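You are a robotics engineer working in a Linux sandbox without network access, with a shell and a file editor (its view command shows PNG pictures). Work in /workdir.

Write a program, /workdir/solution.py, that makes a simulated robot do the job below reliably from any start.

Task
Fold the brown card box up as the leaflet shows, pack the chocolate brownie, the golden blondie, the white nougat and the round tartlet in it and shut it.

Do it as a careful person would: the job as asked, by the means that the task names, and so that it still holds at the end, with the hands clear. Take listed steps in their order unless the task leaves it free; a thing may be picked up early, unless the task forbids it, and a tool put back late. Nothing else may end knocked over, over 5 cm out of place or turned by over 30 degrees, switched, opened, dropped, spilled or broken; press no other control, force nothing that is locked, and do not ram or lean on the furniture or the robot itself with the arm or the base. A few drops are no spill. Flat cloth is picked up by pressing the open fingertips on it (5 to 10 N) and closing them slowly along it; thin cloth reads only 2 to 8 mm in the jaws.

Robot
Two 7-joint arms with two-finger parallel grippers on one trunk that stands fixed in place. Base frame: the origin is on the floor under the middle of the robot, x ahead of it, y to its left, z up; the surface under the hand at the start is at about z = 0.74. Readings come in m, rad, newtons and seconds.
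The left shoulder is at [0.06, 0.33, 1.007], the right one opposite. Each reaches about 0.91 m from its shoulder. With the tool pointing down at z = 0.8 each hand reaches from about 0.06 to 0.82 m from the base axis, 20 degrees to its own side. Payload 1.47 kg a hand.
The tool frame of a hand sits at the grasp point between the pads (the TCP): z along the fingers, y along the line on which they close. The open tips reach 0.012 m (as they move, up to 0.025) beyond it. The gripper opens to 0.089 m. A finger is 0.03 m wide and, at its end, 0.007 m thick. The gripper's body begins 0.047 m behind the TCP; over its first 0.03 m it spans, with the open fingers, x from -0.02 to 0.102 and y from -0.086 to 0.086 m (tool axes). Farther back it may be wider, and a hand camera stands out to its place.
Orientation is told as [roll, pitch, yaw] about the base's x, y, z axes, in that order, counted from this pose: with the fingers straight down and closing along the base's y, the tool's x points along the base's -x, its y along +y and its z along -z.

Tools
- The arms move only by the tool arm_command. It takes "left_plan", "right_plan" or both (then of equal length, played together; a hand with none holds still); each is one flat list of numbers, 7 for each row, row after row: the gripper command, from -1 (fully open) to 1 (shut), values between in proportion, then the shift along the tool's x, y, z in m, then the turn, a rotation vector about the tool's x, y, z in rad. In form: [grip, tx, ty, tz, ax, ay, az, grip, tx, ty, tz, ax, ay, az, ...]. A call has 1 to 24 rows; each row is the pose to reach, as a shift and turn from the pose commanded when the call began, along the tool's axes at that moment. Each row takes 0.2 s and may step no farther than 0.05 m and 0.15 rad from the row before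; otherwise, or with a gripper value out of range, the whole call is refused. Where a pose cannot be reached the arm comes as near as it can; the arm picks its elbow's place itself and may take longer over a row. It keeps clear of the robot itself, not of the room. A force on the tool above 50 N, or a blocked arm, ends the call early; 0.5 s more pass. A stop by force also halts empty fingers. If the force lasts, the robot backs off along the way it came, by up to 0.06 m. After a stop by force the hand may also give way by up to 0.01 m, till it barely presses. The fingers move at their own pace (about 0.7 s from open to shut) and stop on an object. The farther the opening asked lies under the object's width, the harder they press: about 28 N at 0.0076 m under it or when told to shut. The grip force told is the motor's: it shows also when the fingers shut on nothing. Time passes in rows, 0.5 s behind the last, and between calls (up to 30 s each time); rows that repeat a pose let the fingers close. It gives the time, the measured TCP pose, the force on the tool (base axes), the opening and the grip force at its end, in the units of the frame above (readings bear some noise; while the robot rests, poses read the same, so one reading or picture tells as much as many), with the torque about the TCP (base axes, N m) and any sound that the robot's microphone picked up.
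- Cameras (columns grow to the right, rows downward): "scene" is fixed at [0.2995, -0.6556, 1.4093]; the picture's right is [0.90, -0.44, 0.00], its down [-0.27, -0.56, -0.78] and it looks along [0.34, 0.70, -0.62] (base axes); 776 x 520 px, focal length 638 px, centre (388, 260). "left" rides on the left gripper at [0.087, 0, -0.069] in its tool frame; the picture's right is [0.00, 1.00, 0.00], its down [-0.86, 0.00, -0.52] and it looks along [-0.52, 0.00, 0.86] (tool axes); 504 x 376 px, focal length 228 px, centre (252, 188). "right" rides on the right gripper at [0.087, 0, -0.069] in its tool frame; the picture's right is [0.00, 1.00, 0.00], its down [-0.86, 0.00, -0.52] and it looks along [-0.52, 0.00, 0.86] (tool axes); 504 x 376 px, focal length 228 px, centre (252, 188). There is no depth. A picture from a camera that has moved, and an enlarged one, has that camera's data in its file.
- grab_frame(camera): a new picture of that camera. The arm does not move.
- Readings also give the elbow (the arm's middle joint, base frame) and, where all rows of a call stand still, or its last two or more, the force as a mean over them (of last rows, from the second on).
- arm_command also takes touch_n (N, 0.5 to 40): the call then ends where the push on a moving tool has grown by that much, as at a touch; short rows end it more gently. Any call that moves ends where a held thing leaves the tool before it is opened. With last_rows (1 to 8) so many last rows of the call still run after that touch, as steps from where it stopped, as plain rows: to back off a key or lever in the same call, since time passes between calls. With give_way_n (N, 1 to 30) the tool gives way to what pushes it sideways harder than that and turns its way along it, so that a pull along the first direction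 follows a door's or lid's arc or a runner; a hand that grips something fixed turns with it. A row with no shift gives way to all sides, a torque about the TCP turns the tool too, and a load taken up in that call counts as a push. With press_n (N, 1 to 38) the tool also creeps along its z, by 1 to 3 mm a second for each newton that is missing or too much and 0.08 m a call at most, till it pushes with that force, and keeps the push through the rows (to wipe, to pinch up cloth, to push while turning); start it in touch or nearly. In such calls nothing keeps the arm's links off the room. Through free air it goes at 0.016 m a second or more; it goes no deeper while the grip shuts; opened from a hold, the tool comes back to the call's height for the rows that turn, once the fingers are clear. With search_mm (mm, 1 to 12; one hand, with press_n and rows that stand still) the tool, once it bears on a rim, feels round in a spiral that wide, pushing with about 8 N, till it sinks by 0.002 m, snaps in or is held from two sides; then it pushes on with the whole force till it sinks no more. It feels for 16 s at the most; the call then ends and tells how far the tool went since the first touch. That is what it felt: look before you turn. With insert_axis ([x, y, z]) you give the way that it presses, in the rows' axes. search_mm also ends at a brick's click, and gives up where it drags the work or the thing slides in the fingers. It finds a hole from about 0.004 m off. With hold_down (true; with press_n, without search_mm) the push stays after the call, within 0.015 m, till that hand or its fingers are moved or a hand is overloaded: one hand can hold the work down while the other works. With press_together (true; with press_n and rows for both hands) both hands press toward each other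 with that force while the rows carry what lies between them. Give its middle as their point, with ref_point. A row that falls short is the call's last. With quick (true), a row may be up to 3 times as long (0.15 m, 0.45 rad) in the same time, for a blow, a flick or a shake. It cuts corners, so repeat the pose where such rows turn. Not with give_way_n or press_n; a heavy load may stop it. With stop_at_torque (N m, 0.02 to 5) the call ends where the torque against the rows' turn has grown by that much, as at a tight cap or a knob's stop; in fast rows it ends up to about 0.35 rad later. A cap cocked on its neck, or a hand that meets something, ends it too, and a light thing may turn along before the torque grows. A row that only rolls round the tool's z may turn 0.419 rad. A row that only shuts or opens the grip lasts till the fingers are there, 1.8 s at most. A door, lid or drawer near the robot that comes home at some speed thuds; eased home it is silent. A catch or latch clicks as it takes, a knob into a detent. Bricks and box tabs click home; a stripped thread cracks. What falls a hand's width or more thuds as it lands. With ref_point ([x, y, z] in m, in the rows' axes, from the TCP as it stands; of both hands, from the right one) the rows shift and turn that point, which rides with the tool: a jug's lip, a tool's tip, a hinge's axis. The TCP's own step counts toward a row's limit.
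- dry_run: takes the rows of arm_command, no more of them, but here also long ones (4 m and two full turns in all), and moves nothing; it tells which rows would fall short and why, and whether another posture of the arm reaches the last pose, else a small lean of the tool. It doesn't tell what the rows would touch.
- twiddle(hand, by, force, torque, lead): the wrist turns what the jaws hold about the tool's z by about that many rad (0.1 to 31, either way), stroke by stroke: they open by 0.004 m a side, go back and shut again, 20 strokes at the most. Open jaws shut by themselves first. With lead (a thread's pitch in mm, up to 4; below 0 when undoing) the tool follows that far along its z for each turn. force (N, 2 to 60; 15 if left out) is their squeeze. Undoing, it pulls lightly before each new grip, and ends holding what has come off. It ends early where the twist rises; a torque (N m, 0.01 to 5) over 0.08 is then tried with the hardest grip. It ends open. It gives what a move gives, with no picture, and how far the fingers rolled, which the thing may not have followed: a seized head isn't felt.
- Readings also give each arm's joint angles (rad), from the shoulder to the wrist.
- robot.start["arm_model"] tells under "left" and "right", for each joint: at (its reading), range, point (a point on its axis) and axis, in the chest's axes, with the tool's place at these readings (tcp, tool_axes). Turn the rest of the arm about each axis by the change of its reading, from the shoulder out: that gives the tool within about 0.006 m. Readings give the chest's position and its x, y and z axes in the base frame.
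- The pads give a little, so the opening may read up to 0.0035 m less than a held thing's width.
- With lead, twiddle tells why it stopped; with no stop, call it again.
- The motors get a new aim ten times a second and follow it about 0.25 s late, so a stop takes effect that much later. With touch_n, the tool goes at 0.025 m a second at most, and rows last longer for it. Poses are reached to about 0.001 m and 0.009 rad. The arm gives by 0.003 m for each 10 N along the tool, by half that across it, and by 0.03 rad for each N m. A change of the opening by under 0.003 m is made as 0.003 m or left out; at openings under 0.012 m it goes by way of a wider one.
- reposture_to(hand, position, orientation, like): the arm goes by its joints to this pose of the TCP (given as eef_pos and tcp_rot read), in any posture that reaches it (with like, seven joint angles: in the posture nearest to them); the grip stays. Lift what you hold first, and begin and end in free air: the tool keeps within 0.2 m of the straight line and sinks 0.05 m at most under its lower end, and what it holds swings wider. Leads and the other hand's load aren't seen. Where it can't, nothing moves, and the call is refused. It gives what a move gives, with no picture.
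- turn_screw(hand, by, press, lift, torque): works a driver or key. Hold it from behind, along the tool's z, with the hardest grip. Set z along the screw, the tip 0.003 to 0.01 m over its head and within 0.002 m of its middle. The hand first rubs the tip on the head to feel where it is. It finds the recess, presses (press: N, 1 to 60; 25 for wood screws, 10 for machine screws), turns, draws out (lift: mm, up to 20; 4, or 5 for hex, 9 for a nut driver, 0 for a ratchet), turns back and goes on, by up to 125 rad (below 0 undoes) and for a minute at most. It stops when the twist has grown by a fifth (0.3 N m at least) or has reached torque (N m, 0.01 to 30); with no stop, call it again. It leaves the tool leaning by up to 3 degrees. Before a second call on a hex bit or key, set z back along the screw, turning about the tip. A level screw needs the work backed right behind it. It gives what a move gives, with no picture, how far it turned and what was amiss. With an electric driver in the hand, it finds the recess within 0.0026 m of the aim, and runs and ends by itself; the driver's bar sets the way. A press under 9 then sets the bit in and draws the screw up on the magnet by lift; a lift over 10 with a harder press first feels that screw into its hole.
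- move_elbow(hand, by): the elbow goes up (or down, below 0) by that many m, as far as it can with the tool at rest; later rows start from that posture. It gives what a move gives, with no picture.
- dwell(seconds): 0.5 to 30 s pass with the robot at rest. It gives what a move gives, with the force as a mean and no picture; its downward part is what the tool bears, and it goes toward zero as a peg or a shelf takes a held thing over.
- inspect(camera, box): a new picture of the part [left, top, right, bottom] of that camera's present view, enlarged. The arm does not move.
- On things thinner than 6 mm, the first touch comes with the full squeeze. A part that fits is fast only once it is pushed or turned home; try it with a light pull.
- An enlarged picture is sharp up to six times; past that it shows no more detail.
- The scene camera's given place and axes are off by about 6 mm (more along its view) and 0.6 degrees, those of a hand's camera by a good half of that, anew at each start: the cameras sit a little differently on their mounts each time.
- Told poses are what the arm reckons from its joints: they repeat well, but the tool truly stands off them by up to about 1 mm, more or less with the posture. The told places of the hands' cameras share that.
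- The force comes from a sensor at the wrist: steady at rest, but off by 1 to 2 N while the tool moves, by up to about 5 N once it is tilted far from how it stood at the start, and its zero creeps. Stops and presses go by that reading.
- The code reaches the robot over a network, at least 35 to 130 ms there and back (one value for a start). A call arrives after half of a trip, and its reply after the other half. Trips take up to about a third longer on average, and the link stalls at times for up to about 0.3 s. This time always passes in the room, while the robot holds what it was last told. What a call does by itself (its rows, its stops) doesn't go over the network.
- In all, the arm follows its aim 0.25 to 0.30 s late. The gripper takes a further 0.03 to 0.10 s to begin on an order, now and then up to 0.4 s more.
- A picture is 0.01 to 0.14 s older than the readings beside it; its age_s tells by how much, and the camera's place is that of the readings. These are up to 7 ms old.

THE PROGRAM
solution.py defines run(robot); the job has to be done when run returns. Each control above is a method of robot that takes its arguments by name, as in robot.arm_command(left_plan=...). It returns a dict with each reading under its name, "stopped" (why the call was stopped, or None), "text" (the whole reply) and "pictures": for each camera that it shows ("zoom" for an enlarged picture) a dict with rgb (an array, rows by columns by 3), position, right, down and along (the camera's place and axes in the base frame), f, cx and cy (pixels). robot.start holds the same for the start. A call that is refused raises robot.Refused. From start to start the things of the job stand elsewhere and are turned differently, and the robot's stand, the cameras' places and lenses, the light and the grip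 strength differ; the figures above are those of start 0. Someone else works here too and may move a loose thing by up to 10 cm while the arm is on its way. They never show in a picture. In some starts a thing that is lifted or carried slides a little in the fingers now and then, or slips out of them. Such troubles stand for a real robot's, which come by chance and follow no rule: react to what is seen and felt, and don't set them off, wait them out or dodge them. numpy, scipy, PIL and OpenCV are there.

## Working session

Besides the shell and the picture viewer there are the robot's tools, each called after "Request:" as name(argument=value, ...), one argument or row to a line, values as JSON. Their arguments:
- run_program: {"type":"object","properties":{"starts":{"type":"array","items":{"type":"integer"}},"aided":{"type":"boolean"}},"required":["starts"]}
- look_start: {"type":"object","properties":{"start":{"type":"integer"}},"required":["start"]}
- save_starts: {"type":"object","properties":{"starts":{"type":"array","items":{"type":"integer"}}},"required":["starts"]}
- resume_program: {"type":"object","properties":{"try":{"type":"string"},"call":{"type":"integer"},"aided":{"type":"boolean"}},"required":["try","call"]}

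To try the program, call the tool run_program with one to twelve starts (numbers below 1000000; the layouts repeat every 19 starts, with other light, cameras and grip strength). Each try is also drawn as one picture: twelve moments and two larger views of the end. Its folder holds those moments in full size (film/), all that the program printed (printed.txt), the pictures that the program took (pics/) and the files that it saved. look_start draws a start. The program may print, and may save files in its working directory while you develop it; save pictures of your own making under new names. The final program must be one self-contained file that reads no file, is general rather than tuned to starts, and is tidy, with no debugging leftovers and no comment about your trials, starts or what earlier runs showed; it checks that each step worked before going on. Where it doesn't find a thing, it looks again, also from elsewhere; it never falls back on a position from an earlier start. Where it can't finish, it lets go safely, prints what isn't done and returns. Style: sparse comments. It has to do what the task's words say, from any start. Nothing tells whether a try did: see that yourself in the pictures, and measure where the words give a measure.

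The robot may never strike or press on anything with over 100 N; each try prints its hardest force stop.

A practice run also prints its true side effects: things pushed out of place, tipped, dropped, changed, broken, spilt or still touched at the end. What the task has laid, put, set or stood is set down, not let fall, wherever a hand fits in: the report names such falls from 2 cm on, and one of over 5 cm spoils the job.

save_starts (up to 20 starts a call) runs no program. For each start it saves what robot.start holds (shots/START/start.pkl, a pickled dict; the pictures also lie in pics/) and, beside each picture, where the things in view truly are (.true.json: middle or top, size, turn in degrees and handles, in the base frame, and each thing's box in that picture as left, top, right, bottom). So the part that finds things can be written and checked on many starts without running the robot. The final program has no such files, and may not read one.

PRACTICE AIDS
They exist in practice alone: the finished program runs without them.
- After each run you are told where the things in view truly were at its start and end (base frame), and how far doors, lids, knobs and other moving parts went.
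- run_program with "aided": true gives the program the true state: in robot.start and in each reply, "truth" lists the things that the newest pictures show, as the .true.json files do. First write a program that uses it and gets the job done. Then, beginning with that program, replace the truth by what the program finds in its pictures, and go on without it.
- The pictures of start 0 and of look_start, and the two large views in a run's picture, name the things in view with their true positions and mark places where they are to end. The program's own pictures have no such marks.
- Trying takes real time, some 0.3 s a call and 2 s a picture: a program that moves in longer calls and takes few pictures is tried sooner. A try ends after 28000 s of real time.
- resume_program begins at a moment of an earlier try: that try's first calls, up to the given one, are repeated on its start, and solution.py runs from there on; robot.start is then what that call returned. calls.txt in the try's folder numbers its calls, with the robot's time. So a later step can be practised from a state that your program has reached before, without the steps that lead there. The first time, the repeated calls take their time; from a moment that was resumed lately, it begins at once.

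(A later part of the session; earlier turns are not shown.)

View /workdir/view/o.png

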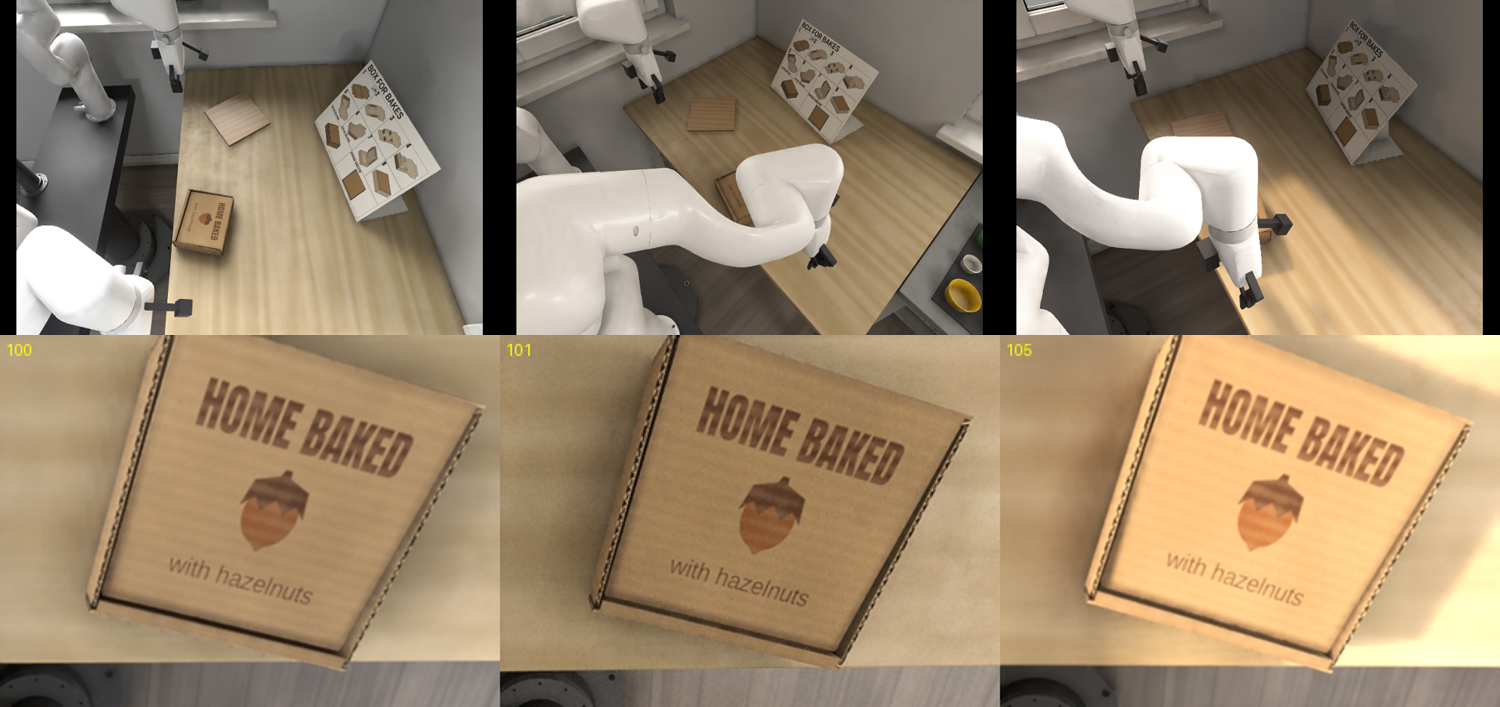

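Request:
run_program(
  starts=[112,113,114,115,116,117,118,119,120,121,122,123],
  aided=false,
)

```text
start 112: the program ran to its end; ended at 840 s after 484 calls; force stops 0; side effects: none; picture: runs/076_start112/film.png
truly, at the start (base frame, m): brown card box middle [0.605, -0.15, 0.741], turned -121.0 degrees; chocolate brownie middle [0.739, 0.139, 0.76], turned 128.0 degrees; brown card box inside top [0.606, -0.151, 0.743], turned -121.0 degrees; golden blondie middle [0.69, 0.214, 0.76], turned 118.0 degrees; white nougat middle [0.664, 0.09, 0.76], turned 121.0 degrees; round tartlet middle [0.615, 0.165, 0.76], turned 124.0 degrees; brown card box right side middle [0.549, -0.244, 0.741], turned to 0.0 degrees (shut 90.0, open 0.0); brown card box right front ear middle [0.462, -0.192, 0.741], turned to -0.0 degrees (shut 90.0, open 0.0); brown card box front wall middle [0.519, -0.1, 0.741], turned to -0.0 degrees (shut 90.0, open 0.0); brown card box wall top middle [0.497, -0.087, 0.741], turned to -0.0 degrees (shut 90.0, open 0.0); brown card box right back ear middle [0.634, -0.294, 0.741], turned to 0.0 degrees (shut 90.0, open 0.0); brown card box inner wall middle [0.475, -0.074, 0.741], turned to 0.0 degrees (shut 90.0, open 0.0); brown card box back wall middle [0.69, -0.201, 0.741], turned to -0.0 degrees (shut 90.0, open 0.0); brown card box left side middle [0.66, -0.056, 0.741], turned to 0.0 degrees (shut 90.0, open 0.0); brown card box left front ear middle [0.572, -0.005, 0.741], turned to -0.0 degrees (shut 90.0, open 0.0); brown card box right lid wing middle [0.723, -0.335, 0.741], turned to 0.0 degrees (shut 90.0, open 0.0)
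truly, at the end (base frame, m): brown card box inside top [0.513, -0.176, 0.743], turned -104.0 degrees; brown card box right side middle [0.49, -0.259, 0.764], turned to 89.6 degrees (shut 90.0, open 0.0); brown card box right lid wing middle [0.494, -0.256, 0.766], turned to 87.6 degrees (shut 90.0, open 0.0); brown card box right front ear middle [0.426, -0.214, 0.764], turned to 89.6 degrees (shut 90.0, open 0.0); brown card box right back ear middle [0.565, -0.253, 0.764], turned to 94.5 degrees (shut 90.0, open 0.0); square board middle [0.677, 0.152, 0.745], turned 123.0 degrees; brown card box lid middle [0.516, -0.177, 0.783], turned to 92.5 degrees (shut 90.0, open 0.0); brown card box wall top middle [0.44, -0.157, 0.787], turned to 89.6 degrees (shut 90.0, open 0.0); brown card box inner wall middle [0.444, -0.158, 0.764], turned to 89.5 degrees (shut 90.0, open 0.0); brown card box front wall middle [0.437, -0.156, 0.764], turned to 89.4 degrees (shut 90.0, open 0.0); brown card box lid flap middle [0.447, -0.159, 0.762], turned to 87.7 degrees (shut 90.0, open 0.0); brown card box left side middle [0.533, -0.092, 0.764], turned to 89.7 degrees (shut 90.0, open 0.0); brown card box left lid wing middle [0.535, -0.096, 0.766], turned to 87.6 degrees (shut 90.0, open 0.0); brown card box back wall middle [0.586, -0.195, 0.764], turned to 90.2 degrees (shut 90.0, open 0.0)
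truly, parts that move: brown card box right side turns from 90 (shut) to 0 (open) degrees: 0 at the start, 0 to 140.3 on the way, 89.6 at the end; brown card box right front ear turns from 90 (shut) to 0 (open) degrees: -0 at the start, -12.2 to 148.6 on the way, 89.6 at the end; brown card box front wall turns from 90 (shut) to 0 (open) degrees: -0 at the start, -0.1 to 91.6 on the way, 89.4 at the end; brown card box wall top turns from 90 (shut) to 0 (open) degrees: -0 at the start, -0 to 93.6 on the way, 89.6 at the end; brown card box right back ear turns from 90 (shut) to 0 (open) degrees: 0 at the start, -12.2 to 161.1 on the way, 94.5 at the end; brown card box inner wall turns from 90 (shut) to 0 (open) degrees: 0 at the start, 0 to 123.1 on the way, 89.5 at the end; brown card box back wall turns from 90 (shut) to 0 (open) degrees: -0 at the start, -2.1 to 90.7 on the way, 90.2 at the end; brown card box left side turns from 90 (shut) to 0 (open) degrees: 0 at the start, 0 to 139.6 on the way, 89.7 at the end
The box is folded, packed and shut.

start 113: the program ran to its end; ended at 752 s after 439 calls; force stops 0; side effects: none; picture: runs/076_start113/film.png
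truly, at the start (base frame, m): brown card box middle [0.471, -0.279, 0.741], turned -80.0 degrees; chocolate brownie middle [0.401, 0.171, 0.76], turned -8.0 degrees; brown card box inside top [0.473, -0.279, 0.743], turned -80.0 degrees; golden blondie middle [0.489, 0.153, 0.76], turned -18.0 degrees; white nougat middle [0.419, 0.26, 0.76], turned -15.0 degrees; round tartlet middle [0.508, 0.241, 0.76], turned -12.0 degrees; square board middle [0.454, 0.206, 0.745], turned -12.0 degrees; brown card box left side middle [0.452, -0.172, 0.741], turned to 0.0 degrees (shut 90.0, open 0.0); brown card box back wall middle [0.569, -0.262, 0.741], turned to -0.0 degrees (shut 90.0, open 0.0); brown card box front wall middle [0.373, -0.297, 0.741], turned to -0.0 degrees (shut 90.0, open 0.0); brown card box left back ear middle [0.549, -0.155, 0.741], turned to 0.0 degrees (shut 90.0, open 0.0); brown card box left front ear middle [0.352, -0.19, 0.741], turned to -0.0 degrees (shut 90.0, open 0.0); brown card box wall top middle [0.348, -0.301, 0.741], turned to -0.0 degrees (shut 90.0, open 0.0); brown card box right side middle [0.49, -0.387, 0.741], turned to 0.0 degrees (shut 90.0, open 0.0); brown card box inner wall middle [0.323, -0.306, 0.741], turned to -0.0 degrees (shut 90.0, open 0.0); brown card box right back ear middle [0.587, -0.37, 0.741], turned to 0.0 degrees (shut 90.0, open 0.0)
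truly, at the end (base frame, m): brown card box inside top [0.47, -0.162, 0.743], turned -104.0 degrees; square board middle [0.454, 0.206, 0.745], turned -12.0 degrees; brown card box right side middle [0.447, -0.245, 0.764], turned to 89.6 degrees (shut 90.0, open 0.0); brown card box right lid wing middle [0.45, -0.242, 0.766], turned to 87.6 degrees (shut 90.0, open 0.0); brown card box right back ear middle [0.522, -0.238, 0.764], turned to 95.2 degrees (shut 90.0, open 0.0); brown card box right front ear middle [0.383, -0.199, 0.764], turned to 89.6 degrees (shut 90.0, open 0.0); brown card box left side middle [0.49, -0.077, 0.764], turned to 89.6 degrees (shut 90.0, open 0.0); brown card box left lid wing middle [0.492, -0.082, 0.766], turned to 87.6 degrees (shut 90.0, open 0.0); brown card box lid middle [0.473, -0.163, 0.783], turned to 92.1 degrees (shut 90.0, open 0.0); brown card box wall top middle [0.397, -0.143, 0.787], turned to 84.9 degrees (shut 90.0, open 0.0); brown card box back wall middle [0.543, -0.18, 0.764], turned to 90.6 degrees (shut 90.0, open 0.0); brown card box inner wall middle [0.401, -0.144, 0.765], turned to 94.2 degrees (shut 90.0, open 0.0); brown card box lid flap middle [0.404, -0.145, 0.762], turned to 88.2 degrees (shut 90.0, open 0.0); brown card box front wall middle [0.394, -0.142, 0.764], turned to 89.4 degrees (shut 90.0, open 0.0)
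truly, parts that move: brown card box left side turns from 90 (shut) to 0 (open) degrees: 0 at the start, -0.1 to 139.6 on the way, 89.6 at the end; brown card box back wall turns from 90 (shut) to 0 (open) degrees: -0 at the start, -2.1 to 90.7 on the way, 90.6 at the end; brown card box front wall turns from 90 (shut) to 0 (open) degrees: -0 at the start, -0.1 to 92.7 on the way, 89.4 at the end; brown card box left back ear turns from 90 (shut) to 0 (open) degrees: 0 at the start, -10.8 to 160.7 on the way, 94.7 at the end; brown card box left front ear turns from 90 (shut) to 0 (open) degrees: -0 at the start, -10.8 to 148.5 on the way, 89.6 at the end; brown card box wall top turns from 90 (shut) to 0 (open) degrees: -0 at the start, -0 to 89.4 on the way, 84.9 at the end; brown card box right side turns from 90 (shut) to 0 (open) degrees: 0 at the start, 0 to 139.5 on the way, 89.6 at the end; brown card box inner wall turns from 90 (shut) to 0 (open) degrees: -0 at the start, -0 to 123.1 on the way, 94.2 at the end
The box is folded, packed and shut.

start 114: the program ran to its end; ended at 679 s after 377 calls; force stops 0; side effects: none; picture: runs/076_start114/film.png
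truly, at the start (base frame, m): brown card box middle [0.552, -0.172, 0.741], turned -98.0 degrees; chocolate brownie middle [0.665, 0.176, 0.76], turned 151.0 degrees; brown card box inside top [0.553, -0.172, 0.743], turned -98.0 degrees; golden blondie middle [0.589, 0.224, 0.76], turned 141.0 degrees; white nougat middle [0.617, 0.1, 0.76], turned 144.0 degrees; round tartlet middle [0.541, 0.148, 0.76], turned 147.0 degrees; brown card box front wall middle [0.453, -0.158, 0.741], turned to -0.0 degrees (shut 90.0, open 0.0); brown card box wall top middle [0.428, -0.154, 0.741], turned to -0.0 degrees (shut 90.0, open 0.0); brown card box inner wall middle [0.403, -0.151, 0.741], turned to 0.0 degrees (shut 90.0, open 0.0); brown card box left front ear middle [0.466, -0.05, 0.741], turned to -0.0 degrees (shut 90.0, open 0.0); brown card box left side middle [0.567, -0.063, 0.741], turned to 0.0 degrees (shut 90.0, open 0.0); brown card box right front ear middle [0.436, -0.266, 0.741], turned to -0.0 degrees (shut 90.0, open 0.0); brown card box right side middle [0.537, -0.28, 0.741], turned to 0.0 degrees (shut 90.0, open 0.0); brown card box back wall middle [0.65, -0.185, 0.741], turned to -0.0 degrees (shut 90.0, open 0.0); brown card box left back ear middle [0.664, -0.077, 0.741], turned to 0.0 degrees (shut 90.0, open 0.0); square board middle [0.603, 0.162, 0.745], turned 147.0 degrees
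truly, at the end (base frame, m): brown card box middle [0.472, -0.165, 0.741], turned -105.0 degrees; brown card box inside top [0.473, -0.166, 0.743], turned -105.0 degrees; square board middle [0.603, 0.162, 0.745], turned 147.0 degrees; brown card box right side middle [0.449, -0.249, 0.764], turned to 89.7 degrees (shut 90.0, open 0.0); brown card box right lid wing middle [0.453, -0.246, 0.766], turned to 87.6 degrees (shut 90.0, open 0.0); brown card box right back ear middle [0.524, -0.243, 0.764], turned to 94.3 degrees (shut 90.0, open 0.0); brown card box right front ear middle [0.386, -0.202, 0.764], turned to 89.6 degrees (shut 90.0, open 0.0); brown card box lid middle [0.477, -0.167, 0.783], turned to 93.4 degrees (shut 90.0, open 0.0); brown card box left side middle [0.494, -0.081, 0.764], turned to 89.7 degrees (shut 90.0, open 0.0); brown card box left lid wing middle [0.497, -0.086, 0.766], turned to 87.6 degrees (shut 90.0, open 0.0); brown card box wall top middle [0.401, -0.146, 0.787], turned to 89.3 degrees (shut 90.0, open 0.0); brown card box back wall middle [0.546, -0.185, 0.764], turned to 89.2 degrees (shut 90.0, open 0.0); brown card box inner wall middle [0.404, -0.147, 0.764], turned to 89.8 degrees (shut 90.0, open 0.0); brown card box lid flap middle [0.408, -0.148, 0.762], turned to 86.6 degrees (shut 90.0, open 0.0); brown card box front wall middle [0.397, -0.145, 0.764], turned to 89.3 degrees (shut 90.0, open 0.0)
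truly, parts that move: brown card box front wall turns from 90 (shut) to 0 (open) degrees: -0 at the start, -0.1 to 91.8 on the way, 89.3 at the end; brown card box wall top turns from 90 (shut) to 0 (open) degrees: -0 at the start, -0 to 93.8 on the way, 89.3 at the end; brown card box inner wall turns from 90 (shut) to 0 (open) degrees: 0 at the start, 0 to 125 on the way, 89.8 at the end; brown card box left front ear turns from 90 (shut) to 0 (open) degrees: -0 at the start, -8.6 to 149.6 on the way, 89.6 at the end; brown card box left side turns from 90 (shut) to 0 (open) degrees: 0 at the start, 0 to 138.5 on the way, 89.7 at the end; brown card box right front ear turns from 90 (shut) to 0 (open) degrees: -0 at the start, -14.8 to 148.7 on the way, 89.6 at the end; brown card box right side turns from 90 (shut) to 0 (open) degrees: 0 at the start, 0 to 141.5 on the way, 89.7 at the end; brown card box back wall turns from 90 (shut) to 0 (open) degrees: -0 at the start, -2.1 to 90.7 on the way, 89.2 at the end
The box is folded, packed and shut.

start 115: the program ran to its end; ended at 796 s after 468 calls; force stops 0; side effects: none; picture: runs/076_start115/film.png
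truly, at the start (base frame, m): brown card box middle [0.587, -0.208, 0.741], turned 154.0 degrees; chocolate brownie middle [0.429, 0.156, 0.76], turned -23.0 degrees; brown card box inside top [0.586, -0.209, 0.743], turned 154.0 degrees; golden blondie middle [0.509, 0.116, 0.76], turned -33.0 degrees; white nougat middle [0.47, 0.237, 0.76], turned -30.0 degrees; round tartlet middle [0.55, 0.196, 0.76], turned -27.0 degrees; square board middle [0.49, 0.176, 0.745], turned -27.0 degrees; brown card box right side middle [0.489, -0.16, 0.741], turned to 0.0 degrees (shut 90.0, open 0.0); brown card box right back ear middle [0.446, -0.248, 0.741], turned to 0.0 degrees (shut 90.0, open 0.0); brown card box right front ear middle [0.534, -0.068, 0.741], turned to -0.0 degrees (shut 90.0, open 0.0); brown card box right lid wing middle [0.412, -0.34, 0.741], turned to 0.0 degrees (shut 90.0, open 0.0); brown card box back wall middle [0.543, -0.297, 0.741], turned to -0.0 degrees (shut 90.0, open 0.0); brown card box front wall middle [0.631, -0.119, 0.741], turned to -0.0 degrees (shut 90.0, open 0.0); brown card box wall top middle [0.642, -0.096, 0.741], turned to -0.0 degrees (shut 90.0, open 0.0); brown card box lid middle [0.502, -0.381, 0.741], turned to 0.0 degrees (shut 90.0, open 0.0); brown card box inner wall middle [0.654, -0.073, 0.741], turned to 0.0 degrees (shut 90.0, open 0.0)
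truly, at the end (base frame, m): brown card box inside top [0.474, -0.165, 0.743], turned -105.0 degrees; square board middle [0.49, 0.176, 0.745], turned -27.0 degrees; brown card box right side middle [0.45, -0.248, 0.764], turned to 89.8 degrees (shut 90.0, open 0.0); brown card box right lid wing middle [0.455, -0.245, 0.766], turned to 87.6 degrees (shut 90.0, open 0.0); brown card box right back ear middle [0.525, -0.242, 0.764], turned to 95.2 degrees (shut 90.0, open 0.0); brown card box right front ear middle [0.386, -0.202, 0.764], turned to 89.6 degrees (shut 90.0, open 0.0); brown card box left side middle [0.495, -0.081, 0.764], turned to 89.7 degrees (shut 90.0, open 0.0); brown card box lid middle [0.478, -0.166, 0.783], turned to 94.0 degrees (shut 90.0, open 0.0); brown card box left lid wing middle [0.497, -0.085, 0.766], turned to 87.6 degrees (shut 90.0, open 0.0); brown card box wall top middle [0.401, -0.146, 0.787], turned to 89.7 degrees (shut 90.0, open 0.0); brown card box back wall middle [0.547, -0.184, 0.764], turned to 88.7 degrees (shut 90.0, open 0.0); brown card box inner wall middle [0.405, -0.147, 0.764], turned to 89.4 degrees (shut 90.0, open 0.0); brown card box lid flap middle [0.409, -0.148, 0.762], turned to 85.9 degrees (shut 90.0, open 0.0); brown card box front wall middle [0.398, -0.145, 0.764], turned to 89.3 degrees (shut 90.0, open 0.0)
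truly, parts that move: brown card box right side turns from 90 (shut) to 0 (open) degrees: 0 at the start, -0.1 to 141.4 on the way, 89.8 at the end; brown card box right back ear turns from 90 (shut) to 0 (open) degrees: 0 at the start, -14.7 to 163.2 on the way, 95.2 at the end; brown card box right front ear turns from 90 (shut) to 0 (open) degrees: -0 at the start, -14.7 to 148.5 on the way, 89.6 at the end; brown card box right lid wing turns from 90 (shut) to 0 (open) degrees: 0 at the start, 0 to 97.6 on the way, 87.6 at the end; brown card box back wall turns from 90 (shut) to 0 (open) degrees: -0 at the start, -2 to 90.7 on the way, 88.7 at the end; brown card box front wall turns from 90 (shut) to 0 (open) degrees: -0 at the start, -0.1 to 92.2 on the way, 89.3 at the end; brown card box wall top turns from 90 (shut) to 0 (open) degrees: -0 at the start, -0 to 93.8 on the way, 89.7 at the end; brown card box lid turns from 90 (shut) to 0 (open) degrees: 0 at the start, -2.1 to 94 on the way, 94 at the end
The box is folded, packed and shut.

start 116: the program ran to its end; ended at 751 s after 434 calls; force stops 0; side effects: none; picture: runs/076_start116/film.png
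truly, at the start (base frame, m): brown card box middle [0.539, -0.055, 0.741], turned -86.0 degrees; chocolate brownie middle [0.549, 0.183, 0.76], turned 7.0 degrees; brown card box inside top [0.541, -0.055, 0.743], turned -86.0 degrees; golden blondie middle [0.639, 0.188, 0.76], turned -3.0 degrees; white nougat middle [0.544, 0.273, 0.76], turned 0.0 degrees; round tartlet middle [0.633, 0.278, 0.76], turned 3.0 degrees; brown card box inner wall middle [0.389, -0.064, 0.741], turned to -0.0 degrees (shut 90.0, open 0.0); brown card box wall top middle [0.414, -0.063, 0.741], turned to -0.0 degrees (shut 90.0, open 0.0); brown card box front wall middle [0.44, -0.061, 0.741], turned to -0.0 degrees (shut 90.0, open 0.0); brown card box right front ear middle [0.445, -0.17, 0.741], turned to -0.0 degrees (shut 90.0, open 0.0); brown card box left front ear middle [0.431, 0.048, 0.741], turned to -0.0 degrees (shut 90.0, open 0.0); brown card box right side middle [0.546, -0.164, 0.741], turned to 0.0 degrees (shut 90.0, open 0.0); brown card box left side middle [0.533, 0.054, 0.741], turned to 0.0 degrees (shut 90.0, open 0.0); square board middle [0.591, 0.231, 0.745], turned 3.0 degrees; brown card box back wall middle [0.638, -0.049, 0.741], turned to -0.0 degrees (shut 90.0, open 0.0); brown card box right back ear middle [0.645, -0.158, 0.741], turned to 0.0 degrees (shut 90.0, open 0.0)
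truly, at the end (base frame, m): brown card box inside top [0.518, -0.177, 0.743], turned -105.0 degrees; square board middle [0.591, 0.231, 0.745], turned 3.0 degrees; brown card box right side middle [0.493, -0.26, 0.764], turned to 89.7 degrees (shut 90.0, open 0.0); brown card box right lid wing middle [0.498, -0.257, 0.766], turned to 87.6 degrees (shut 90.0, open 0.0); brown card box right front ear middle [0.43, -0.214, 0.764], turned to 89.6 degrees (shut 90.0, open 0.0); brown card box right back ear middle [0.568, -0.254, 0.764], turned to 95.3 degrees (shut 90.0, open 0.0); brown card box lid middle [0.521, -0.178, 0.783], turned to 93.4 degrees (shut 90.0, open 0.0); brown card box wall top middle [0.445, -0.158, 0.787], turned to 89.1 degrees (shut 90.0, open 0.0); brown card box inner wall middle [0.449, -0.159, 0.764], turned to 90.0 degrees (shut 90.0, open 0.0); brown card box front wall middle [0.442, -0.157, 0.764], turned to 89.4 degrees (shut 90.0, open 0.0); brown card box lid flap middle [0.452, -0.16, 0.762], turned to 86.7 degrees (shut 90.0, open 0.0); brown card box left side middle [0.538, -0.093, 0.764], turned to 89.6 degrees (shut 90.0, open 0.0); brown card box left lid wing middle [0.541, -0.098, 0.766], turned to 87.6 degrees (shut 90.0, open 0.0); brown card box back wall middle [0.59, -0.197, 0.764], turned to 89.3 degrees (shut 90.0, open 0.0)
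truly, parts that move: brown card box inner wall turns from 90 (shut) to 0 (open) degrees: -0 at the start, -0 to 124.6 on the way, 90 at the end; brown card box wall top turns from 90 (shut) to 0 (open) degrees: -0 at the start, -0 to 93.8 on the way, 89.1 at the end; brown card box front wall turns from 90 (shut) to 0 (open) degrees: -0 at the start, -0.1 to 92.3 on the way, 89.4 at the end; brown card box right front ear turns from 90 (shut) to 0 (open) degrees: -0 at the start, -13.4 to 149.3 on the way, 89.6 at the end; brown card box left front ear turns from 90 (shut) to 0 (open) degrees: -0 at the start, -8.6 to 149.2 on the way, 89.6 at the end; brown card box right side turns from 90 (shut) to 0 (open) degrees: 0 at the start, 0 to 140.8 on the way, 89.7 at the end; brown card box left side turns from 90 (shut) to 0 (open) degrees: 0 at the start, 0 to 138.6 on the way, 89.6 at the end; brown card box back wall turns from 90 (shut) to 0 (open) degrees: -0 at the start, -2.1 to 90.6 on the way, 89.3 at the end
The box is folded, packed and shut.

start 117: the program ran to its end; ended at 756 s after 419 calls; force stops 0; side effects: none; picture: runs/076_start117/film.png
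truly, at the start (base frame, m): brown card box middle [0.493, -0.055, 0.741], turned -148.0 degrees; chocolate brownie middle [0.401, 0.326, 0.76], turned -67.0 degrees; brown card box inside top [0.494, -0.056, 0.743], turned -148.0 degrees; golden blondie middle [0.43, 0.241, 0.76], turned -77.0 degrees; white nougat middle [0.486, 0.356, 0.76], turned -74.0 degrees; round tartlet middle [0.515, 0.27, 0.76], turned -71.0 degrees; brown card box front wall middle [0.44, 0.029, 0.741], turned to -0.0 degrees (shut 90.0, open 0.0); square board middle [0.458, 0.298, 0.745], turned -71.0 degrees; brown card box wall top middle [0.426, 0.051, 0.741], turned to -0.0 degrees (shut 90.0, open 0.0); brown card box inner wall middle [0.413, 0.073, 0.741], turned to 0.0 degrees (shut 90.0, open 0.0); brown card box left front ear middle [0.531, 0.089, 0.741], turned to -0.0 degrees (shut 90.0, open 0.0); brown card box right front ear middle [0.347, -0.027, 0.741], turned to -0.0 degrees (shut 90.0, open 0.0); brown card box left side middle [0.585, 0.003, 0.741], turned to 0.0 degrees (shut 90.0, open 0.0); brown card box right side middle [0.4, -0.113, 0.741], turned to 0.0 degrees (shut 90.0, open 0.0); brown card box back wall middle [0.546, -0.139, 0.741], turned to -0.0 degrees (shut 90.0, open 0.0); brown card box left back ear middle [0.638, -0.081, 0.741], turned to 0.0 degrees (shut 90.0, open 0.0)
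truly, at the end (base frame, m): brown card box inside top [0.477, -0.168, 0.743], turned -105.0 degrees; square board middle [0.458, 0.298, 0.745], turned -71.0 degrees; brown card box right side middle [0.452, -0.251, 0.764], turned to 89.7 degrees (shut 90.0, open 0.0); brown card box right lid wing middle [0.456, -0.248, 0.766], turned to 87.6 degrees (shut 90.0, open 0.0); brown card box right back ear middle [0.527, -0.246, 0.764], turned to 93.8 degrees (shut 90.0, open 0.0); brown card box right front ear middle [0.389, -0.204, 0.764], turned to 89.6 degrees (shut 90.0, open 0.0); brown card box lid middle [0.48, -0.169, 0.783], turned to 93.5 degrees (shut 90.0, open 0.0); brown card box left side middle [0.498, -0.084, 0.764], turned to 89.7 degrees (shut 90.0, open 0.0); brown card box left lid wing middle [0.5, -0.089, 0.766], turned to 87.6 degrees (shut 90.0, open 0.0); brown card box wall top middle [0.404, -0.148, 0.787], turned to 89.3 degrees (shut 90.0, open 0.0); brown card box back wall middle [0.549, -0.188, 0.764], turned to 89.1 degrees (shut 90.0, open 0.0); brown card box inner wall middle [0.408, -0.149, 0.764], turned to 89.8 degrees (shut 90.0, open 0.0); brown card box lid flap middle [0.411, -0.15, 0.762], turned to 86.4 degrees (shut 90.0, open 0.0); brown card box front wall middle [0.401, -0.147, 0.764], turned to 89.3 degrees (shut 90.0, open 0.0)
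truly, parts that move: brown card box front wall turns from 90 (shut) to 0 (open) degrees: -0 at the start, -0.1 to 92 on the way, 89.3 at the end; brown card box wall top turns from 90 (shut) to 0 (open) degrees: -0 at the start, -0 to 93.8 on the way, 89.3 at the end; brown card box inner wall turns from 90 (shut) to 0 (open) degrees: 0 at the start, 0 to 123.9 on the way, 89.8 at the end; brown card box left front ear turns from 90 (shut) to 0 (open) degrees: -0 at the start, -10.7 to 149.2 on the way, 89.6 at the end; brown card box right front ear turns from 90 (shut) to 0 (open) degrees: -0 at the start, -13.9 to 149.1 on the way, 89.6 at the end; brown card box left side turns from 90 (shut) to 0 (open) degrees: 0 at the start, 0 to 139.5 on the way, 89.7 at the end; brown card box right side turns from 90 (shut) to 0 (open) degrees: 0 at the start, 0 to 141.1 on the way, 89.7 at the end; brown card box back wall turns from 90 (shut) to 0 (open) degrees: -0 at the start, -2.1 to 90.7 on the way, 89.1 at the end
The box is folded, packed and shut.

start 118: the program ran to its end; ended at 765 s after 454 calls; force stops 0; side effects: none; picture: runs/076_start118/film.png
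truly, at the start (base frame, m): brown card box middle [0.55, -0.148, 0.741], turned -176.0 degrees; chocolate brownie middle [0.401, 0.298, 0.76], turned -36.0 degrees; brown card box inside top [0.55, -0.15, 0.743], turned -176.0 degrees; golden blondie middle [0.47, 0.24, 0.76], turned -46.0 degrees; white nougat middle [0.459, 0.367, 0.76], turned -43.0 degrees; round tartlet middle [0.528, 0.309, 0.76], turned -40.0 degrees; brown card box right front ear middle [0.435, -0.054, 0.741], turned to -0.0 degrees (shut 90.0, open 0.0); brown card box front wall middle [0.544, -0.049, 0.741], turned to -0.0 degrees (shut 90.0, open 0.0); brown card box wall top middle [0.542, -0.023, 0.741], turned to -0.0 degrees (shut 90.0, open 0.0); brown card box inner wall middle [0.54, 0.002, 0.741], turned to 0.0 degrees (shut 90.0, open 0.0); brown card box right side middle [0.441, -0.155, 0.741], turned to 0.0 degrees (shut 90.0, open 0.0); brown card box left front ear middle [0.652, -0.04, 0.741], turned to -0.0 degrees (shut 90.0, open 0.0); square board middle [0.465, 0.304, 0.745], turned -40.0 degrees; brown card box right back ear middle [0.448, -0.254, 0.741], turned to 0.0 degrees (shut 90.0, open 0.0); brown card box left side middle [0.659, -0.141, 0.741], turned to 0.0 degrees (shut 90.0, open 0.0); brown card box back wall middle [0.556, -0.247, 0.741], turned to -0.0 degrees (shut 90.0, open 0.0)
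truly, at the end (base frame, m): brown card box inside top [0.472, -0.164, 0.743], turned -105.0 degrees; square board middle [0.465, 0.304, 0.745], turned -40.0 degrees; brown card box right side middle [0.448, -0.247, 0.764], turned to 89.7 degrees (shut 90.0, open 0.0); brown card box right lid wing middle [0.453, -0.245, 0.766], turned to 87.6 degrees (shut 90.0, open 0.0); brown card box right back ear middle [0.524, -0.241, 0.764], turned to 93.8 degrees (shut 90.0, open 0.0); brown card box right front ear middle [0.384, -0.201, 0.764], turned to 89.6 degrees (shut 90.0, open 0.0); brown card box left side middle [0.492, -0.08, 0.764], turned to 89.7 degrees (shut 90.0, open 0.0); brown card box lid middle [0.476, -0.165, 0.783], turned to 93.9 degrees (shut 90.0, open 0.0); brown card box left lid wing middle [0.495, -0.085, 0.766], turned to 87.6 degrees (shut 90.0, open 0.0); brown card box wall top middle [0.399, -0.145, 0.787], turned to 89.1 degrees (shut 90.0, open 0.0); brown card box back wall middle [0.545, -0.183, 0.764], turned to 88.8 degrees (shut 90.0, open 0.0); brown card box inner wall middle [0.403, -0.146, 0.764], turned to 90.0 degrees (shut 90.0, open 0.0); brown card box lid flap middle [0.407, -0.147, 0.762], turned to 86.0 degrees (shut 90.0, open 0.0); brown card box front wall middle [0.396, -0.144, 0.764], turned to 89.3 degrees (shut 90.0, open 0.0)
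truly, parts that move: brown card box right front ear turns from 90 (shut) to 0 (open) degrees: -0 at the start, -17.9 to 148.6 on the way, 89.6 at the end; brown card box front wall turns from 90 (shut) to 0 (open) degrees: -0 at the start, -0.1 to 91.3 on the way, 89.3 at the end; brown card box wall top turns from 90 (shut) to 0 (open) degrees: -0 at the start, -0 to 93.8 on the way, 89.1 at the end; brown card box inner wall turns from 90 (shut) to 0 (open) degrees: 0 at the start, 0 to 124.2 on the way, 90 at the end; brown card box right side turns from 90 (shut) to 0 (open) degrees: 0 at the start, 0 to 142.5 on the way, 89.7 at the end; brown card box left front ear turns from 90 (shut) to 0 (open) degrees: -0 at the start, -10.7 to 148 on the way, 89.6 at the end; brown card box right back ear turns from 90 (shut) to 0 (open) degrees: 0 at the start, -17.9 to 161 on the way, 93.8 at the end; brown card box left side turns from 90 (shut) to 0 (open) degrees: 0 at the start, 0 to 139.5 on the way, 89.7 at the end
The box is folded, packed and shut.

start 119: the program ran to its end; ended at 797 s after 474 calls; force stops 0; side effects: none; picture: runs/076_start119/film.png
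truly, at the start (base frame, m): brown card box middle [0.587, -0.105, 0.741], turned 179.0 degrees; chocolate brownie middle [0.61, 0.195, 0.76], turned 34.0 degrees; brown card box inside top [0.587, -0.107, 0.743], turned 179.0 degrees; golden blondie middle [0.688, 0.24, 0.76], turned 24.0 degrees; white nougat middle [0.565, 0.273, 0.76], turned 27.0 degrees; round tartlet middle [0.642, 0.318, 0.76], turned 30.0 degrees; brown card box right side middle [0.477, -0.104, 0.741], turned to 0.0 degrees (shut 90.0, open 0.0); brown card box right front ear middle [0.479, -0.003, 0.741], turned to -0.0 degrees (shut 90.0, open 0.0); square board middle [0.626, 0.257, 0.745], turned 30.0 degrees; brown card box right back ear middle [0.477, -0.203, 0.741], turned to 0.0 degrees (shut 90.0, open 0.0); brown card box front wall middle [0.588, -0.006, 0.741], turned to -0.0 degrees (shut 90.0, open 0.0); brown card box wall top middle [0.588, 0.02, 0.741], turned to -0.0 degrees (shut 90.0, open 0.0); brown card box inner wall middle [0.588, 0.045, 0.741], turned to 0.0 degrees (shut 90.0, open 0.0); brown card box back wall middle [0.586, -0.205, 0.741], turned to -0.0 degrees (shut 90.0, open 0.0); brown card box right lid wing middle [0.485, -0.301, 0.741], turned to 0.0 degrees (shut 90.0, open 0.0); brown card box lid middle [0.585, -0.299, 0.741], turned to 0.0 degrees (shut 90.0, open 0.0)
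truly, at the end (base frame, m): brown card box inside top [0.518, -0.177, 0.743], turned -104.0 degrees; brown card box right side middle [0.495, -0.261, 0.764], turned to 89.6 degrees (shut 90.0, open 0.0); brown card box right lid wing middle [0.498, -0.257, 0.766], turned to 87.6 degrees (shut 90.0, open 0.0); square board middle [0.626, 0.257, 0.745], turned 30.0 degrees; brown card box right front ear middle [0.43, -0.215, 0.764], turned to 89.6 degrees (shut 90.0, open 0.0); brown card box right back ear middle [0.57, -0.254, 0.764], turned to 94.2 degrees (shut 90.0, open 0.0); brown card box lid middle [0.521, -0.178, 0.783], turned to 92.4 degrees (shut 90.0, open 0.0); brown card box wall top middle [0.445, -0.158, 0.787], turned to 88.0 degrees (shut 90.0, open 0.0); brown card box inner wall middle [0.448, -0.159, 0.765], turned to 91.1 degrees (shut 90.0, open 0.0); brown card box front wall middle [0.441, -0.158, 0.764], turned to 89.4 degrees (shut 90.0, open 0.0); brown card box lid flap middle [0.452, -0.16, 0.762], turned to 87.8 degrees (shut 90.0, open 0.0); brown card box left side middle [0.537, -0.093, 0.764], turned to 89.6 degrees (shut 90.0, open 0.0); brown card box left lid wing middle [0.539, -0.097, 0.766], turned to 87.6 degrees (shut 90.0, open 0.0); brown card box back wall middle [0.59, -0.195, 0.764], turned to 90.2 degrees (shut 90.0, open 0.0)
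truly, parts that move: brown card box right side turns from 90 (shut) to 0 (open) degrees: 0 at the start, 0 to 140.2 on the way, 89.6 at the end; brown card box right front ear turns from 90 (shut) to 0 (open) degrees: -0 at the start, -12 to 147.9 on the way, 89.6 at the end; brown card box right back ear turns from 90 (shut) to 0 (open) degrees: 0 at the start, -12 to 161 on the way, 94.2 at the end; brown card box front wall turns from 90 (shut) to 0 (open) degrees: -0 at the start, -0.1 to 92.2 on the way, 89.4 at the end; brown card box wall top turns from 90 (shut) to 0 (open) degrees: -0 at the start, -0 to 92.5 on the way, 88 at the end; brown card box inner wall turns from 90 (shut) to 0 (open) degrees: 0 at the start, 0 to 123.4 on the way, 91.1 at the end; brown card box back wall turns from 90 (shut) to 0 (open) degrees: -0 at the start, -2.1 to 90.7 on the way, 90.2 at the end; brown card box right lid wing turns from 90 (shut) to 0 (open) degrees: 0 at the start, 0 to 94.9 on the way, 87.6 at the end
The box is folded, packed and shut.

start 120: the program ran to its end; ended at 866 s after 494 calls; force stops 0; side effects: none; picture: runs/076_start120/film.png
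truly, at the start (base frame, m): brown card box middle [0.559, -0.205, 0.741], turned 149.0 degrees; chocolate brownie middle [0.738, 0.231, 0.76], turned 142.0 degrees; brown card box inside top [0.558, -0.206, 0.743], turned 149.0 degrees; golden blondie middle [0.672, 0.292, 0.76], turned 132.0 degrees; white nougat middle [0.678, 0.165, 0.76], turned 135.0 degrees; round tartlet middle [0.611, 0.225, 0.76], turned 138.0 degrees; brown card box right side middle [0.465, -0.149, 0.741], turned to 0.0 degrees (shut 90.0, open 0.0); brown card box right back ear middle [0.415, -0.233, 0.741], turned to 0.0 degrees (shut 90.0, open 0.0); brown card box right front ear middle [0.518, -0.061, 0.741], turned to -0.0 degrees (shut 90.0, open 0.0); brown card box right lid wing middle [0.373, -0.322, 0.741], turned to 0.0 degrees (shut 90.0, open 0.0); brown card box back wall middle [0.508, -0.29, 0.741], turned to -0.0 degrees (shut 90.0, open 0.0); square board middle [0.675, 0.228, 0.745], turned 138.0 degrees; brown card box front wall middle [0.61, -0.12, 0.741], turned to -0.0 degrees (shut 90.0, open 0.0); brown card box lid middle [0.46, -0.371, 0.741], turned to -0.0 degrees (shut 90.0, open 0.0); brown card box wall top middle [0.623, -0.097, 0.741], turned to -0.0 degrees (shut 90.0, open 0.0); brown card box inner wall middle [0.637, -0.076, 0.741], turned to 0.0 degrees (shut 90.0, open 0.0)
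truly, at the end (base frame, m): brown card box inside top [0.509, -0.174, 0.743], turned -104.0 degrees; brown card box right side middle [0.486, -0.258, 0.764], turned to 89.7 degrees (shut 90.0, open 0.0); brown card box right lid wing middle [0.49, -0.255, 0.766], turned to 87.6 degrees (shut 90.0, open 0.0); brown card box right front ear middle [0.422, -0.212, 0.764], turned to 89.6 degrees (shut 90.0, open 0.0); brown card box right back ear middle [0.561, -0.25, 0.764], turned to 95.1 degrees (shut 90.0, open 0.0); square board middle [0.675, 0.228, 0.745], turned 138.0 degrees; brown card box lid middle [0.513, -0.175, 0.783], turned to 93.1 degrees (shut 90.0, open 0.0); brown card box wall top middle [0.436, -0.156, 0.787], turned to 89.7 degrees (shut 90.0, open 0.0); brown card box inner wall middle [0.44, -0.157, 0.764], turned to 89.4 degrees (shut 90.0, open 0.0); brown card box left side middle [0.528, -0.09, 0.764], turned to 89.7 degrees (shut 90.0, open 0.0); brown card box lid flap middle [0.443, -0.158, 0.762], turned to 87.0 degrees (shut 90.0, open 0.0); brown card box front wall middle [0.433, -0.155, 0.764], turned to 89.4 degrees (shut 90.0, open 0.0); brown card box left lid wing middle [0.531, -0.094, 0.766], turned to 87.6 degrees (shut 90.0, open 0.0); brown card box back wall middle [0.582, -0.192, 0.764], turned to 89.6 degrees (shut 90.0, open 0.0)
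truly, parts that move: brown card box right side turns from 90 (shut) to 0 (open) degrees: 0 at the start, 0 to 140.7 on the way, 89.7 at the end; brown card box right back ear turns from 90 (shut) to 0 (open) degrees: 0 at the start, -13.2 to 164 on the way, 95.1 at the end; brown card box right front ear turns from 90 (shut) to 0 (open) degrees: -0 at the start, -13.2 to 148.3 on the way, 89.6 at the end; brown card box right lid wing turns from 90 (shut) to 0 (open) degrees: 0 at the start, 0 to 94.7 on the way, 87.6 at the end; brown card box back wall turns from 90 (shut) to 0 (open) degrees: -0 at the start, -2.1 to 90.7 on the way, 89.6 at the end; brown card box front wall turns from 90 (shut) to 0 (open) degrees: -0 at the start, -0.1 to 91.8 on the way, 89.4 at the end; brown card box lid turns from 90 (shut) to 0 (open) degrees: -0 at the start, -1.8 to 93.1 on the way, 93.1 at the end; brown card box wall top turns from 90 (shut) to 0 (open) degrees: -0 at the start, -0 to 93.6 on the way, 89.7 at the end
The box is folded, packed and shut.

start 121: the program ran to its end; ended at 771 s after 456 calls; force stops 0; side effects: none; picture: runs/076_start121/film.png
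truly, at the start (base frame, m): brown card box middle [0.46, -0.278, 0.741], turned 177.0 degrees; chocolate brownie middle [0.597, 0.132, 0.76], turned 130.0 degrees; brown card box inside top [0.46, -0.279, 0.743], turned 177.0 degrees; golden blondie middle [0.544, 0.205, 0.76], turned 120.0 degrees; white nougat middle [0.525, 0.079, 0.76], turned 123.0 degrees; round tartlet middle [0.472, 0.152, 0.76], turned 126.0 degrees; square board middle [0.534, 0.142, 0.745], turned 126.0 degrees; brown card box right front ear middle [0.357, -0.17, 0.741], turned to -0.0 degrees (shut 90.0, open 0.0); brown card box right side middle [0.351, -0.271, 0.741], turned to 0.0 degrees (shut 90.0, open 0.0); brown card box front wall middle [0.466, -0.179, 0.741], turned to -0.0 degrees (shut 90.0, open 0.0); brown card box wall top middle [0.468, -0.153, 0.741], turned to -0.0 degrees (shut 90.0, open 0.0); brown card box inner wall middle [0.469, -0.127, 0.741], turned to 0.0 degrees (shut 90.0, open 0.0); brown card box right back ear middle [0.345, -0.37, 0.741], turned to 0.0 degrees (shut 90.0, open 0.0); brown card box back wall middle [0.454, -0.377, 0.741], turned to -0.0 degrees (shut 90.0, open 0.0); brown card box left front ear middle [0.575, -0.183, 0.741], turned to -0.0 degrees (shut 90.0, open 0.0); brown card box left side middle [0.569, -0.284, 0.741], turned to 0.0 degrees (shut 90.0, open 0.0)
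truly, at the end (base frame, m): brown card box inside top [0.471, -0.165, 0.743], turned -105.0 degrees; square board middle [0.534, 0.142, 0.745], turned 126.0 degrees; brown card box right side middle [0.447, -0.248, 0.764], turned to 89.7 degrees (shut 90.0, open 0.0); brown card box right lid wing middle [0.451, -0.245, 0.766], turned to 87.6 degrees (shut 90.0, open 0.0); brown card box right back ear middle [0.522, -0.242, 0.764], turned to 95.3 degrees (shut 90.0, open 0.0); brown card box right front ear middle [0.384, -0.201, 0.764], turned to 89.6 degrees (shut 90.0, open 0.0); brown card box lid middle [0.475, -0.166, 0.783], turned to 92.9 degrees (shut 90.0, open 0.0); brown card box left side middle [0.493, -0.081, 0.764], turned to 89.7 degrees (shut 90.0, open 0.0); brown card box left lid wing middle [0.495, -0.085, 0.766], turned to 87.6 degrees (shut 90.0, open 0.0); brown card box wall top middle [0.399, -0.145, 0.787], turned to 85.9 degrees (shut 90.0, open 0.0); brown card box back wall middle [0.544, -0.185, 0.764], turned to 89.7 degrees (shut 90.0, open 0.0); brown card box inner wall middle [0.403, -0.146, 0.765], turned to 93.2 degrees (shut 90.0, open 0.0); brown card box lid flap middle [0.406, -0.147, 0.762], turned to 87.2 degrees (shut 90.0, open 0.0); brown card box front wall middle [0.396, -0.144, 0.764], turned to 89.4 degrees (shut 90.0, open 0.0)
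truly, parts that move: brown card box right front ear turns from 90 (shut) to 0 (open) degrees: -0 at the start, -13.9 to 148.6 on the way, 89.6 at the end; brown card box right side turns from 90 (shut) to 0 (open) degrees: 0 at the start, 0 to 141.1 on the way, 89.7 at the end; brown card box front wall turns from 90 (shut) to 0 (open) degrees: -0 at the start, -0.1 to 92.6 on the way, 89.4 at the end; brown card box wall top turns from 90 (shut) to 0 (open) degrees: -0 at the start, -0 to 90.5 on the way, 85.9 at the end; brown card box inner wall turns from 90 (shut) to 0 (open) degrees: 0 at the start, 0 to 122.2 on the way, 93.2 at the end; brown card box right back ear turns from 90 (shut) to 0 (open) degrees: 0 at the start, -13.9 to 161.3 on the way, 95.3 at the end; brown card box back wall turns from 90 (shut) to 0 (open) degrees: -0 at the start, -2.1 to 90.7 on the way, 89.7 at the end; brown card box left front ear turns from 90 (shut) to 0 (open) degrees: -0 at the start, -12.4 to 148.7 on the way, 89.6 at the end
The box is folded, packed and shut.

start 122: the program ran to its end; ended at 770 s after 447 calls; force stops 0; side effects: none; picture: runs/076_start122/film.png
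truly, at the start (base frame, m): brown card box middle [0.484, -0.279, 0.741], turned -8.0 degrees; chocolate brownie middle [0.554, 0.122, 0.76], turned 57.0 degrees; brown card box inside top [0.484, -0.277, 0.743], turned -8.0 degrees; golden blondie middle [0.609, 0.193, 0.76], turned 47.0 degrees; white nougat middle [0.483, 0.176, 0.76], turned 50.0 degrees; round tartlet middle [0.537, 0.248, 0.76], turned 53.0 degrees; square board middle [0.546, 0.185, 0.745], turned 53.0 degrees; brown card box back wall middle [0.497, -0.18, 0.741], turned to -0.0 degrees (shut 90.0, open 0.0); brown card box left side middle [0.376, -0.264, 0.741], turned to 0.0 degrees (shut 90.0, open 0.0); brown card box lid flap middle [0.522, 0.002, 0.741], turned to 0.0 degrees (shut 90.0, open 0.0); brown card box front wall middle [0.471, -0.377, 0.741], turned to -0.0 degrees (shut 90.0, open 0.0); brown card box right side middle [0.592, -0.293, 0.741], turned to 0.0 degrees (shut 90.0, open 0.0); brown card box left back ear middle [0.389, -0.166, 0.741], turned to 0.0 degrees (shut 90.0, open 0.0); brown card box wall top middle [0.467, -0.403, 0.741], turned to -0.0 degrees (shut 90.0, open 0.0); brown card box left front ear middle [0.362, -0.365, 0.741], turned to -0.0 degrees (shut 90.0, open 0.0); brown card box right back ear middle [0.605, -0.195, 0.741], turned to 0.0 degrees (shut 90.0, open 0.0)
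truly, at the end (base frame, m): brown card box inside top [0.472, -0.165, 0.743], turned -105.0 degrees; square board middle [0.546, 0.185, 0.745], turned 53.0 degrees; brown card box right side middle [0.447, -0.248, 0.764], turned to 89.7 degrees (shut 90.0, open 0.0); brown card box right lid wing middle [0.452, -0.245, 0.766], turned to 87.6 degrees (shut 90.0, open 0.0); brown card box right back ear middle [0.523, -0.243, 0.764], turned to 93.8 degrees (shut 90.0, open 0.0); brown card box right front ear middle [0.384, -0.201, 0.764], turned to 89.6 degrees (shut 90.0, open 0.0); brown card box lid middle [0.476, -0.166, 0.783], turned to 93.6 degrees (shut 90.0, open 0.0); brown card box left side middle [0.493, -0.081, 0.764], turned to 89.7 degrees (shut 90.0, open 0.0); brown card box left lid wing middle [0.496, -0.086, 0.766], turned to 87.6 degrees (shut 90.0, open 0.0); brown card box wall top middle [0.399, -0.145, 0.787], turned to 89.0 degrees (shut 90.0, open 0.0); brown card box back wall middle [0.544, -0.185, 0.764], turned to 89.0 degrees (shut 90.0, open 0.0); brown card box inner wall middle [0.403, -0.146, 0.764], turned to 90.1 degrees (shut 90.0, open 0.0); brown card box lid flap middle [0.407, -0.147, 0.762], turned to 86.3 degrees (shut 90.0, open 0.0); brown card box front wall middle [0.396, -0.144, 0.764], turned to 89.3 degrees (shut 90.0, open 0.0)
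truly, parts that move: brown card box back wall turns from 90 (shut) to 0 (open) degrees: -0 at the start, -2.1 to 90.7 on the way, 89 at the end; brown card box left side turns from 90 (shut) to 0 (open) degrees: 0 at the start, 0 to 140.6 on the way, 89.7 at the end; brown card box lid flap turns from 90 (shut) to 0 (open) degrees: 0 at the start, 0 to 119.6 on the way, 86.3 at the end; brown card box front wall turns from 90 (shut) to 0 (open) degrees: -0 at the start, -0.1 to 91.2 on the way, 89.3 at the end; brown card box right side turns from 90 (shut) to 0 (open) degrees: 0 at the start, 0 to 141.7 on the way, 89.7 at the end; brown card box left back ear turns from 90 (shut) to 0 (open) degrees: 0 at the start, -12.9 to 161.3 on the way, 93.8 at the end; brown card box wall top turns from 90 (shut) to 0 (open) degrees: -0 at the start, -0 to 93.8 on the way, 89 at the end; brown card box left front ear turns from 90 (shut) to 0 (open) degrees: -0 at the start, -12.9 to 148.8 on the way, 89.6 at the end
The box is folded, packed and shut.

start 123: the program ran to its end; ended at 807 s after 457 calls; force stops 0; side effects: none; picture: runs/076_start123/film.png
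truly, at the start (base frame, m): brown card box middle [0.422, -0.155, 0.741], turned 172.0 degrees; chocolate brownie middle [0.443, 0.319, 0.76], turned -129.0 degrees; brown card box inside top [0.421, -0.157, 0.743], turned 172.0 degrees; golden blondie middle [0.381, 0.253, 0.76], turned -139.0 degrees; white nougat middle [0.508, 0.257, 0.76], turned -136.0 degrees; round tartlet middle [0.447, 0.191, 0.76], turned -133.0 degrees; brown card box front wall middle [0.435, -0.057, 0.741], turned to -0.0 degrees (shut 90.0, open 0.0); brown card box wall top middle [0.438, -0.031, 0.741], turned to -0.0 degrees (shut 90.0, open 0.0); brown card box inner wall middle [0.442, -0.006, 0.741], turned to 0.0 degrees (shut 90.0, open 0.0); brown card box left front ear middle [0.543, -0.069, 0.741], turned to -0.0 degrees (shut 90.0, open 0.0); brown card box right front ear middle [0.327, -0.04, 0.741], turned to -0.0 degrees (shut 90.0, open 0.0); brown card box left side middle [0.53, -0.17, 0.741], turned to 0.0 degrees (shut 90.0, open 0.0); brown card box right side middle [0.313, -0.141, 0.741], turned to 0.0 degrees (shut 90.0, open 0.0); square board middle [0.445, 0.255, 0.745], turned -133.0 degrees; brown card box back wall middle [0.408, -0.254, 0.741], turned to -0.0 degrees (shut 90.0, open 0.0); brown card box left back ear middle [0.516, -0.268, 0.741], turned to 0.0 degrees (shut 90.0, open 0.0)
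truly, at the end (base frame, m): brown card box inside top [0.444, -0.166, 0.743], turned -107.0 degrees; square board middle [0.445, 0.255, 0.745], turned -133.0 degrees; brown card box right side middle [0.417, -0.249, 0.764], turned to 89.7 degrees (shut 90.0, open 0.0); brown card box right lid wing middle [0.421, -0.246, 0.766], turned to 87.6 degrees (shut 90.0, open 0.0); brown card box right back ear middle [0.492, -0.245, 0.764], turned to 94.7 degrees (shut 90.0, open 0.0); brown card box right front ear middle [0.355, -0.2, 0.764], turned to 89.6 degrees (shut 90.0, open 0.0); brown card box lid middle [0.447, -0.167, 0.783], turned to 92.7 degrees (shut 90.0, open 0.0); brown card box left side middle [0.467, -0.083, 0.764], turned to 89.6 degrees (shut 90.0, open 0.0); brown card box back wall middle [0.515, -0.188, 0.764], turned to 90.0 degrees (shut 90.0, open 0.0); brown card box left lid wing middle [0.469, -0.087, 0.766], turned to 87.6 degrees (shut 90.0, open 0.0); brown card box wall top middle [0.372, -0.144, 0.787], turned to 89.4 degrees (shut 90.0, open 0.0); brown card box inner wall middle [0.375, -0.145, 0.764], turned to 89.7 degrees (shut 90.0, open 0.0); brown card box lid flap middle [0.379, -0.146, 0.762], turned to 87.5 degrees (shut 90.0, open 0.0); brown card box front wall middle [0.369, -0.143, 0.764], turned to 89.3 degrees (shut 90.0, open 0.0)
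truly, parts that move: brown card box front wall turns from 90 (shut) to 0 (open) degrees: -0 at the start, -0 to 91.2 on the way, 89.3 at the end; brown card box wall top turns from 90 (shut) to 0 (open) degrees: -0 at the start, -0 to 93.8 on the way, 89.4 at the end; brown card box inner wall turns from 90 (shut) to 0 (open) degrees: 0 at the start, 0 to 123.9 on the way, 89.7 at the end; brown card box left front ear turns from 90 (shut) to 0 (open) degrees: -0 at the start, -10.7 to 149.1 on the way, 89.6 at the end; brown card box right front ear turns from 90 (shut) to 0 (open) degrees: -0 at the start, -18.2 to 148.8 on the way, 89.6 at the end; brown card box left side turns from 90 (shut) to 0 (open) degrees: 0 at the start, 0 to 139.5 on the way, 89.6 at the end; brown card box right side turns from 90 (shut) to 0 (open) degrees: 0 at the start, 0 to 142.6 on the way, 89.7 at the end; brown card box back wall turns from 90 (shut) to 0 (open) degrees: -0 at the start, -2.1 to 90.6 on the way, 90 at the end
The box is folded, packed and shut.
```

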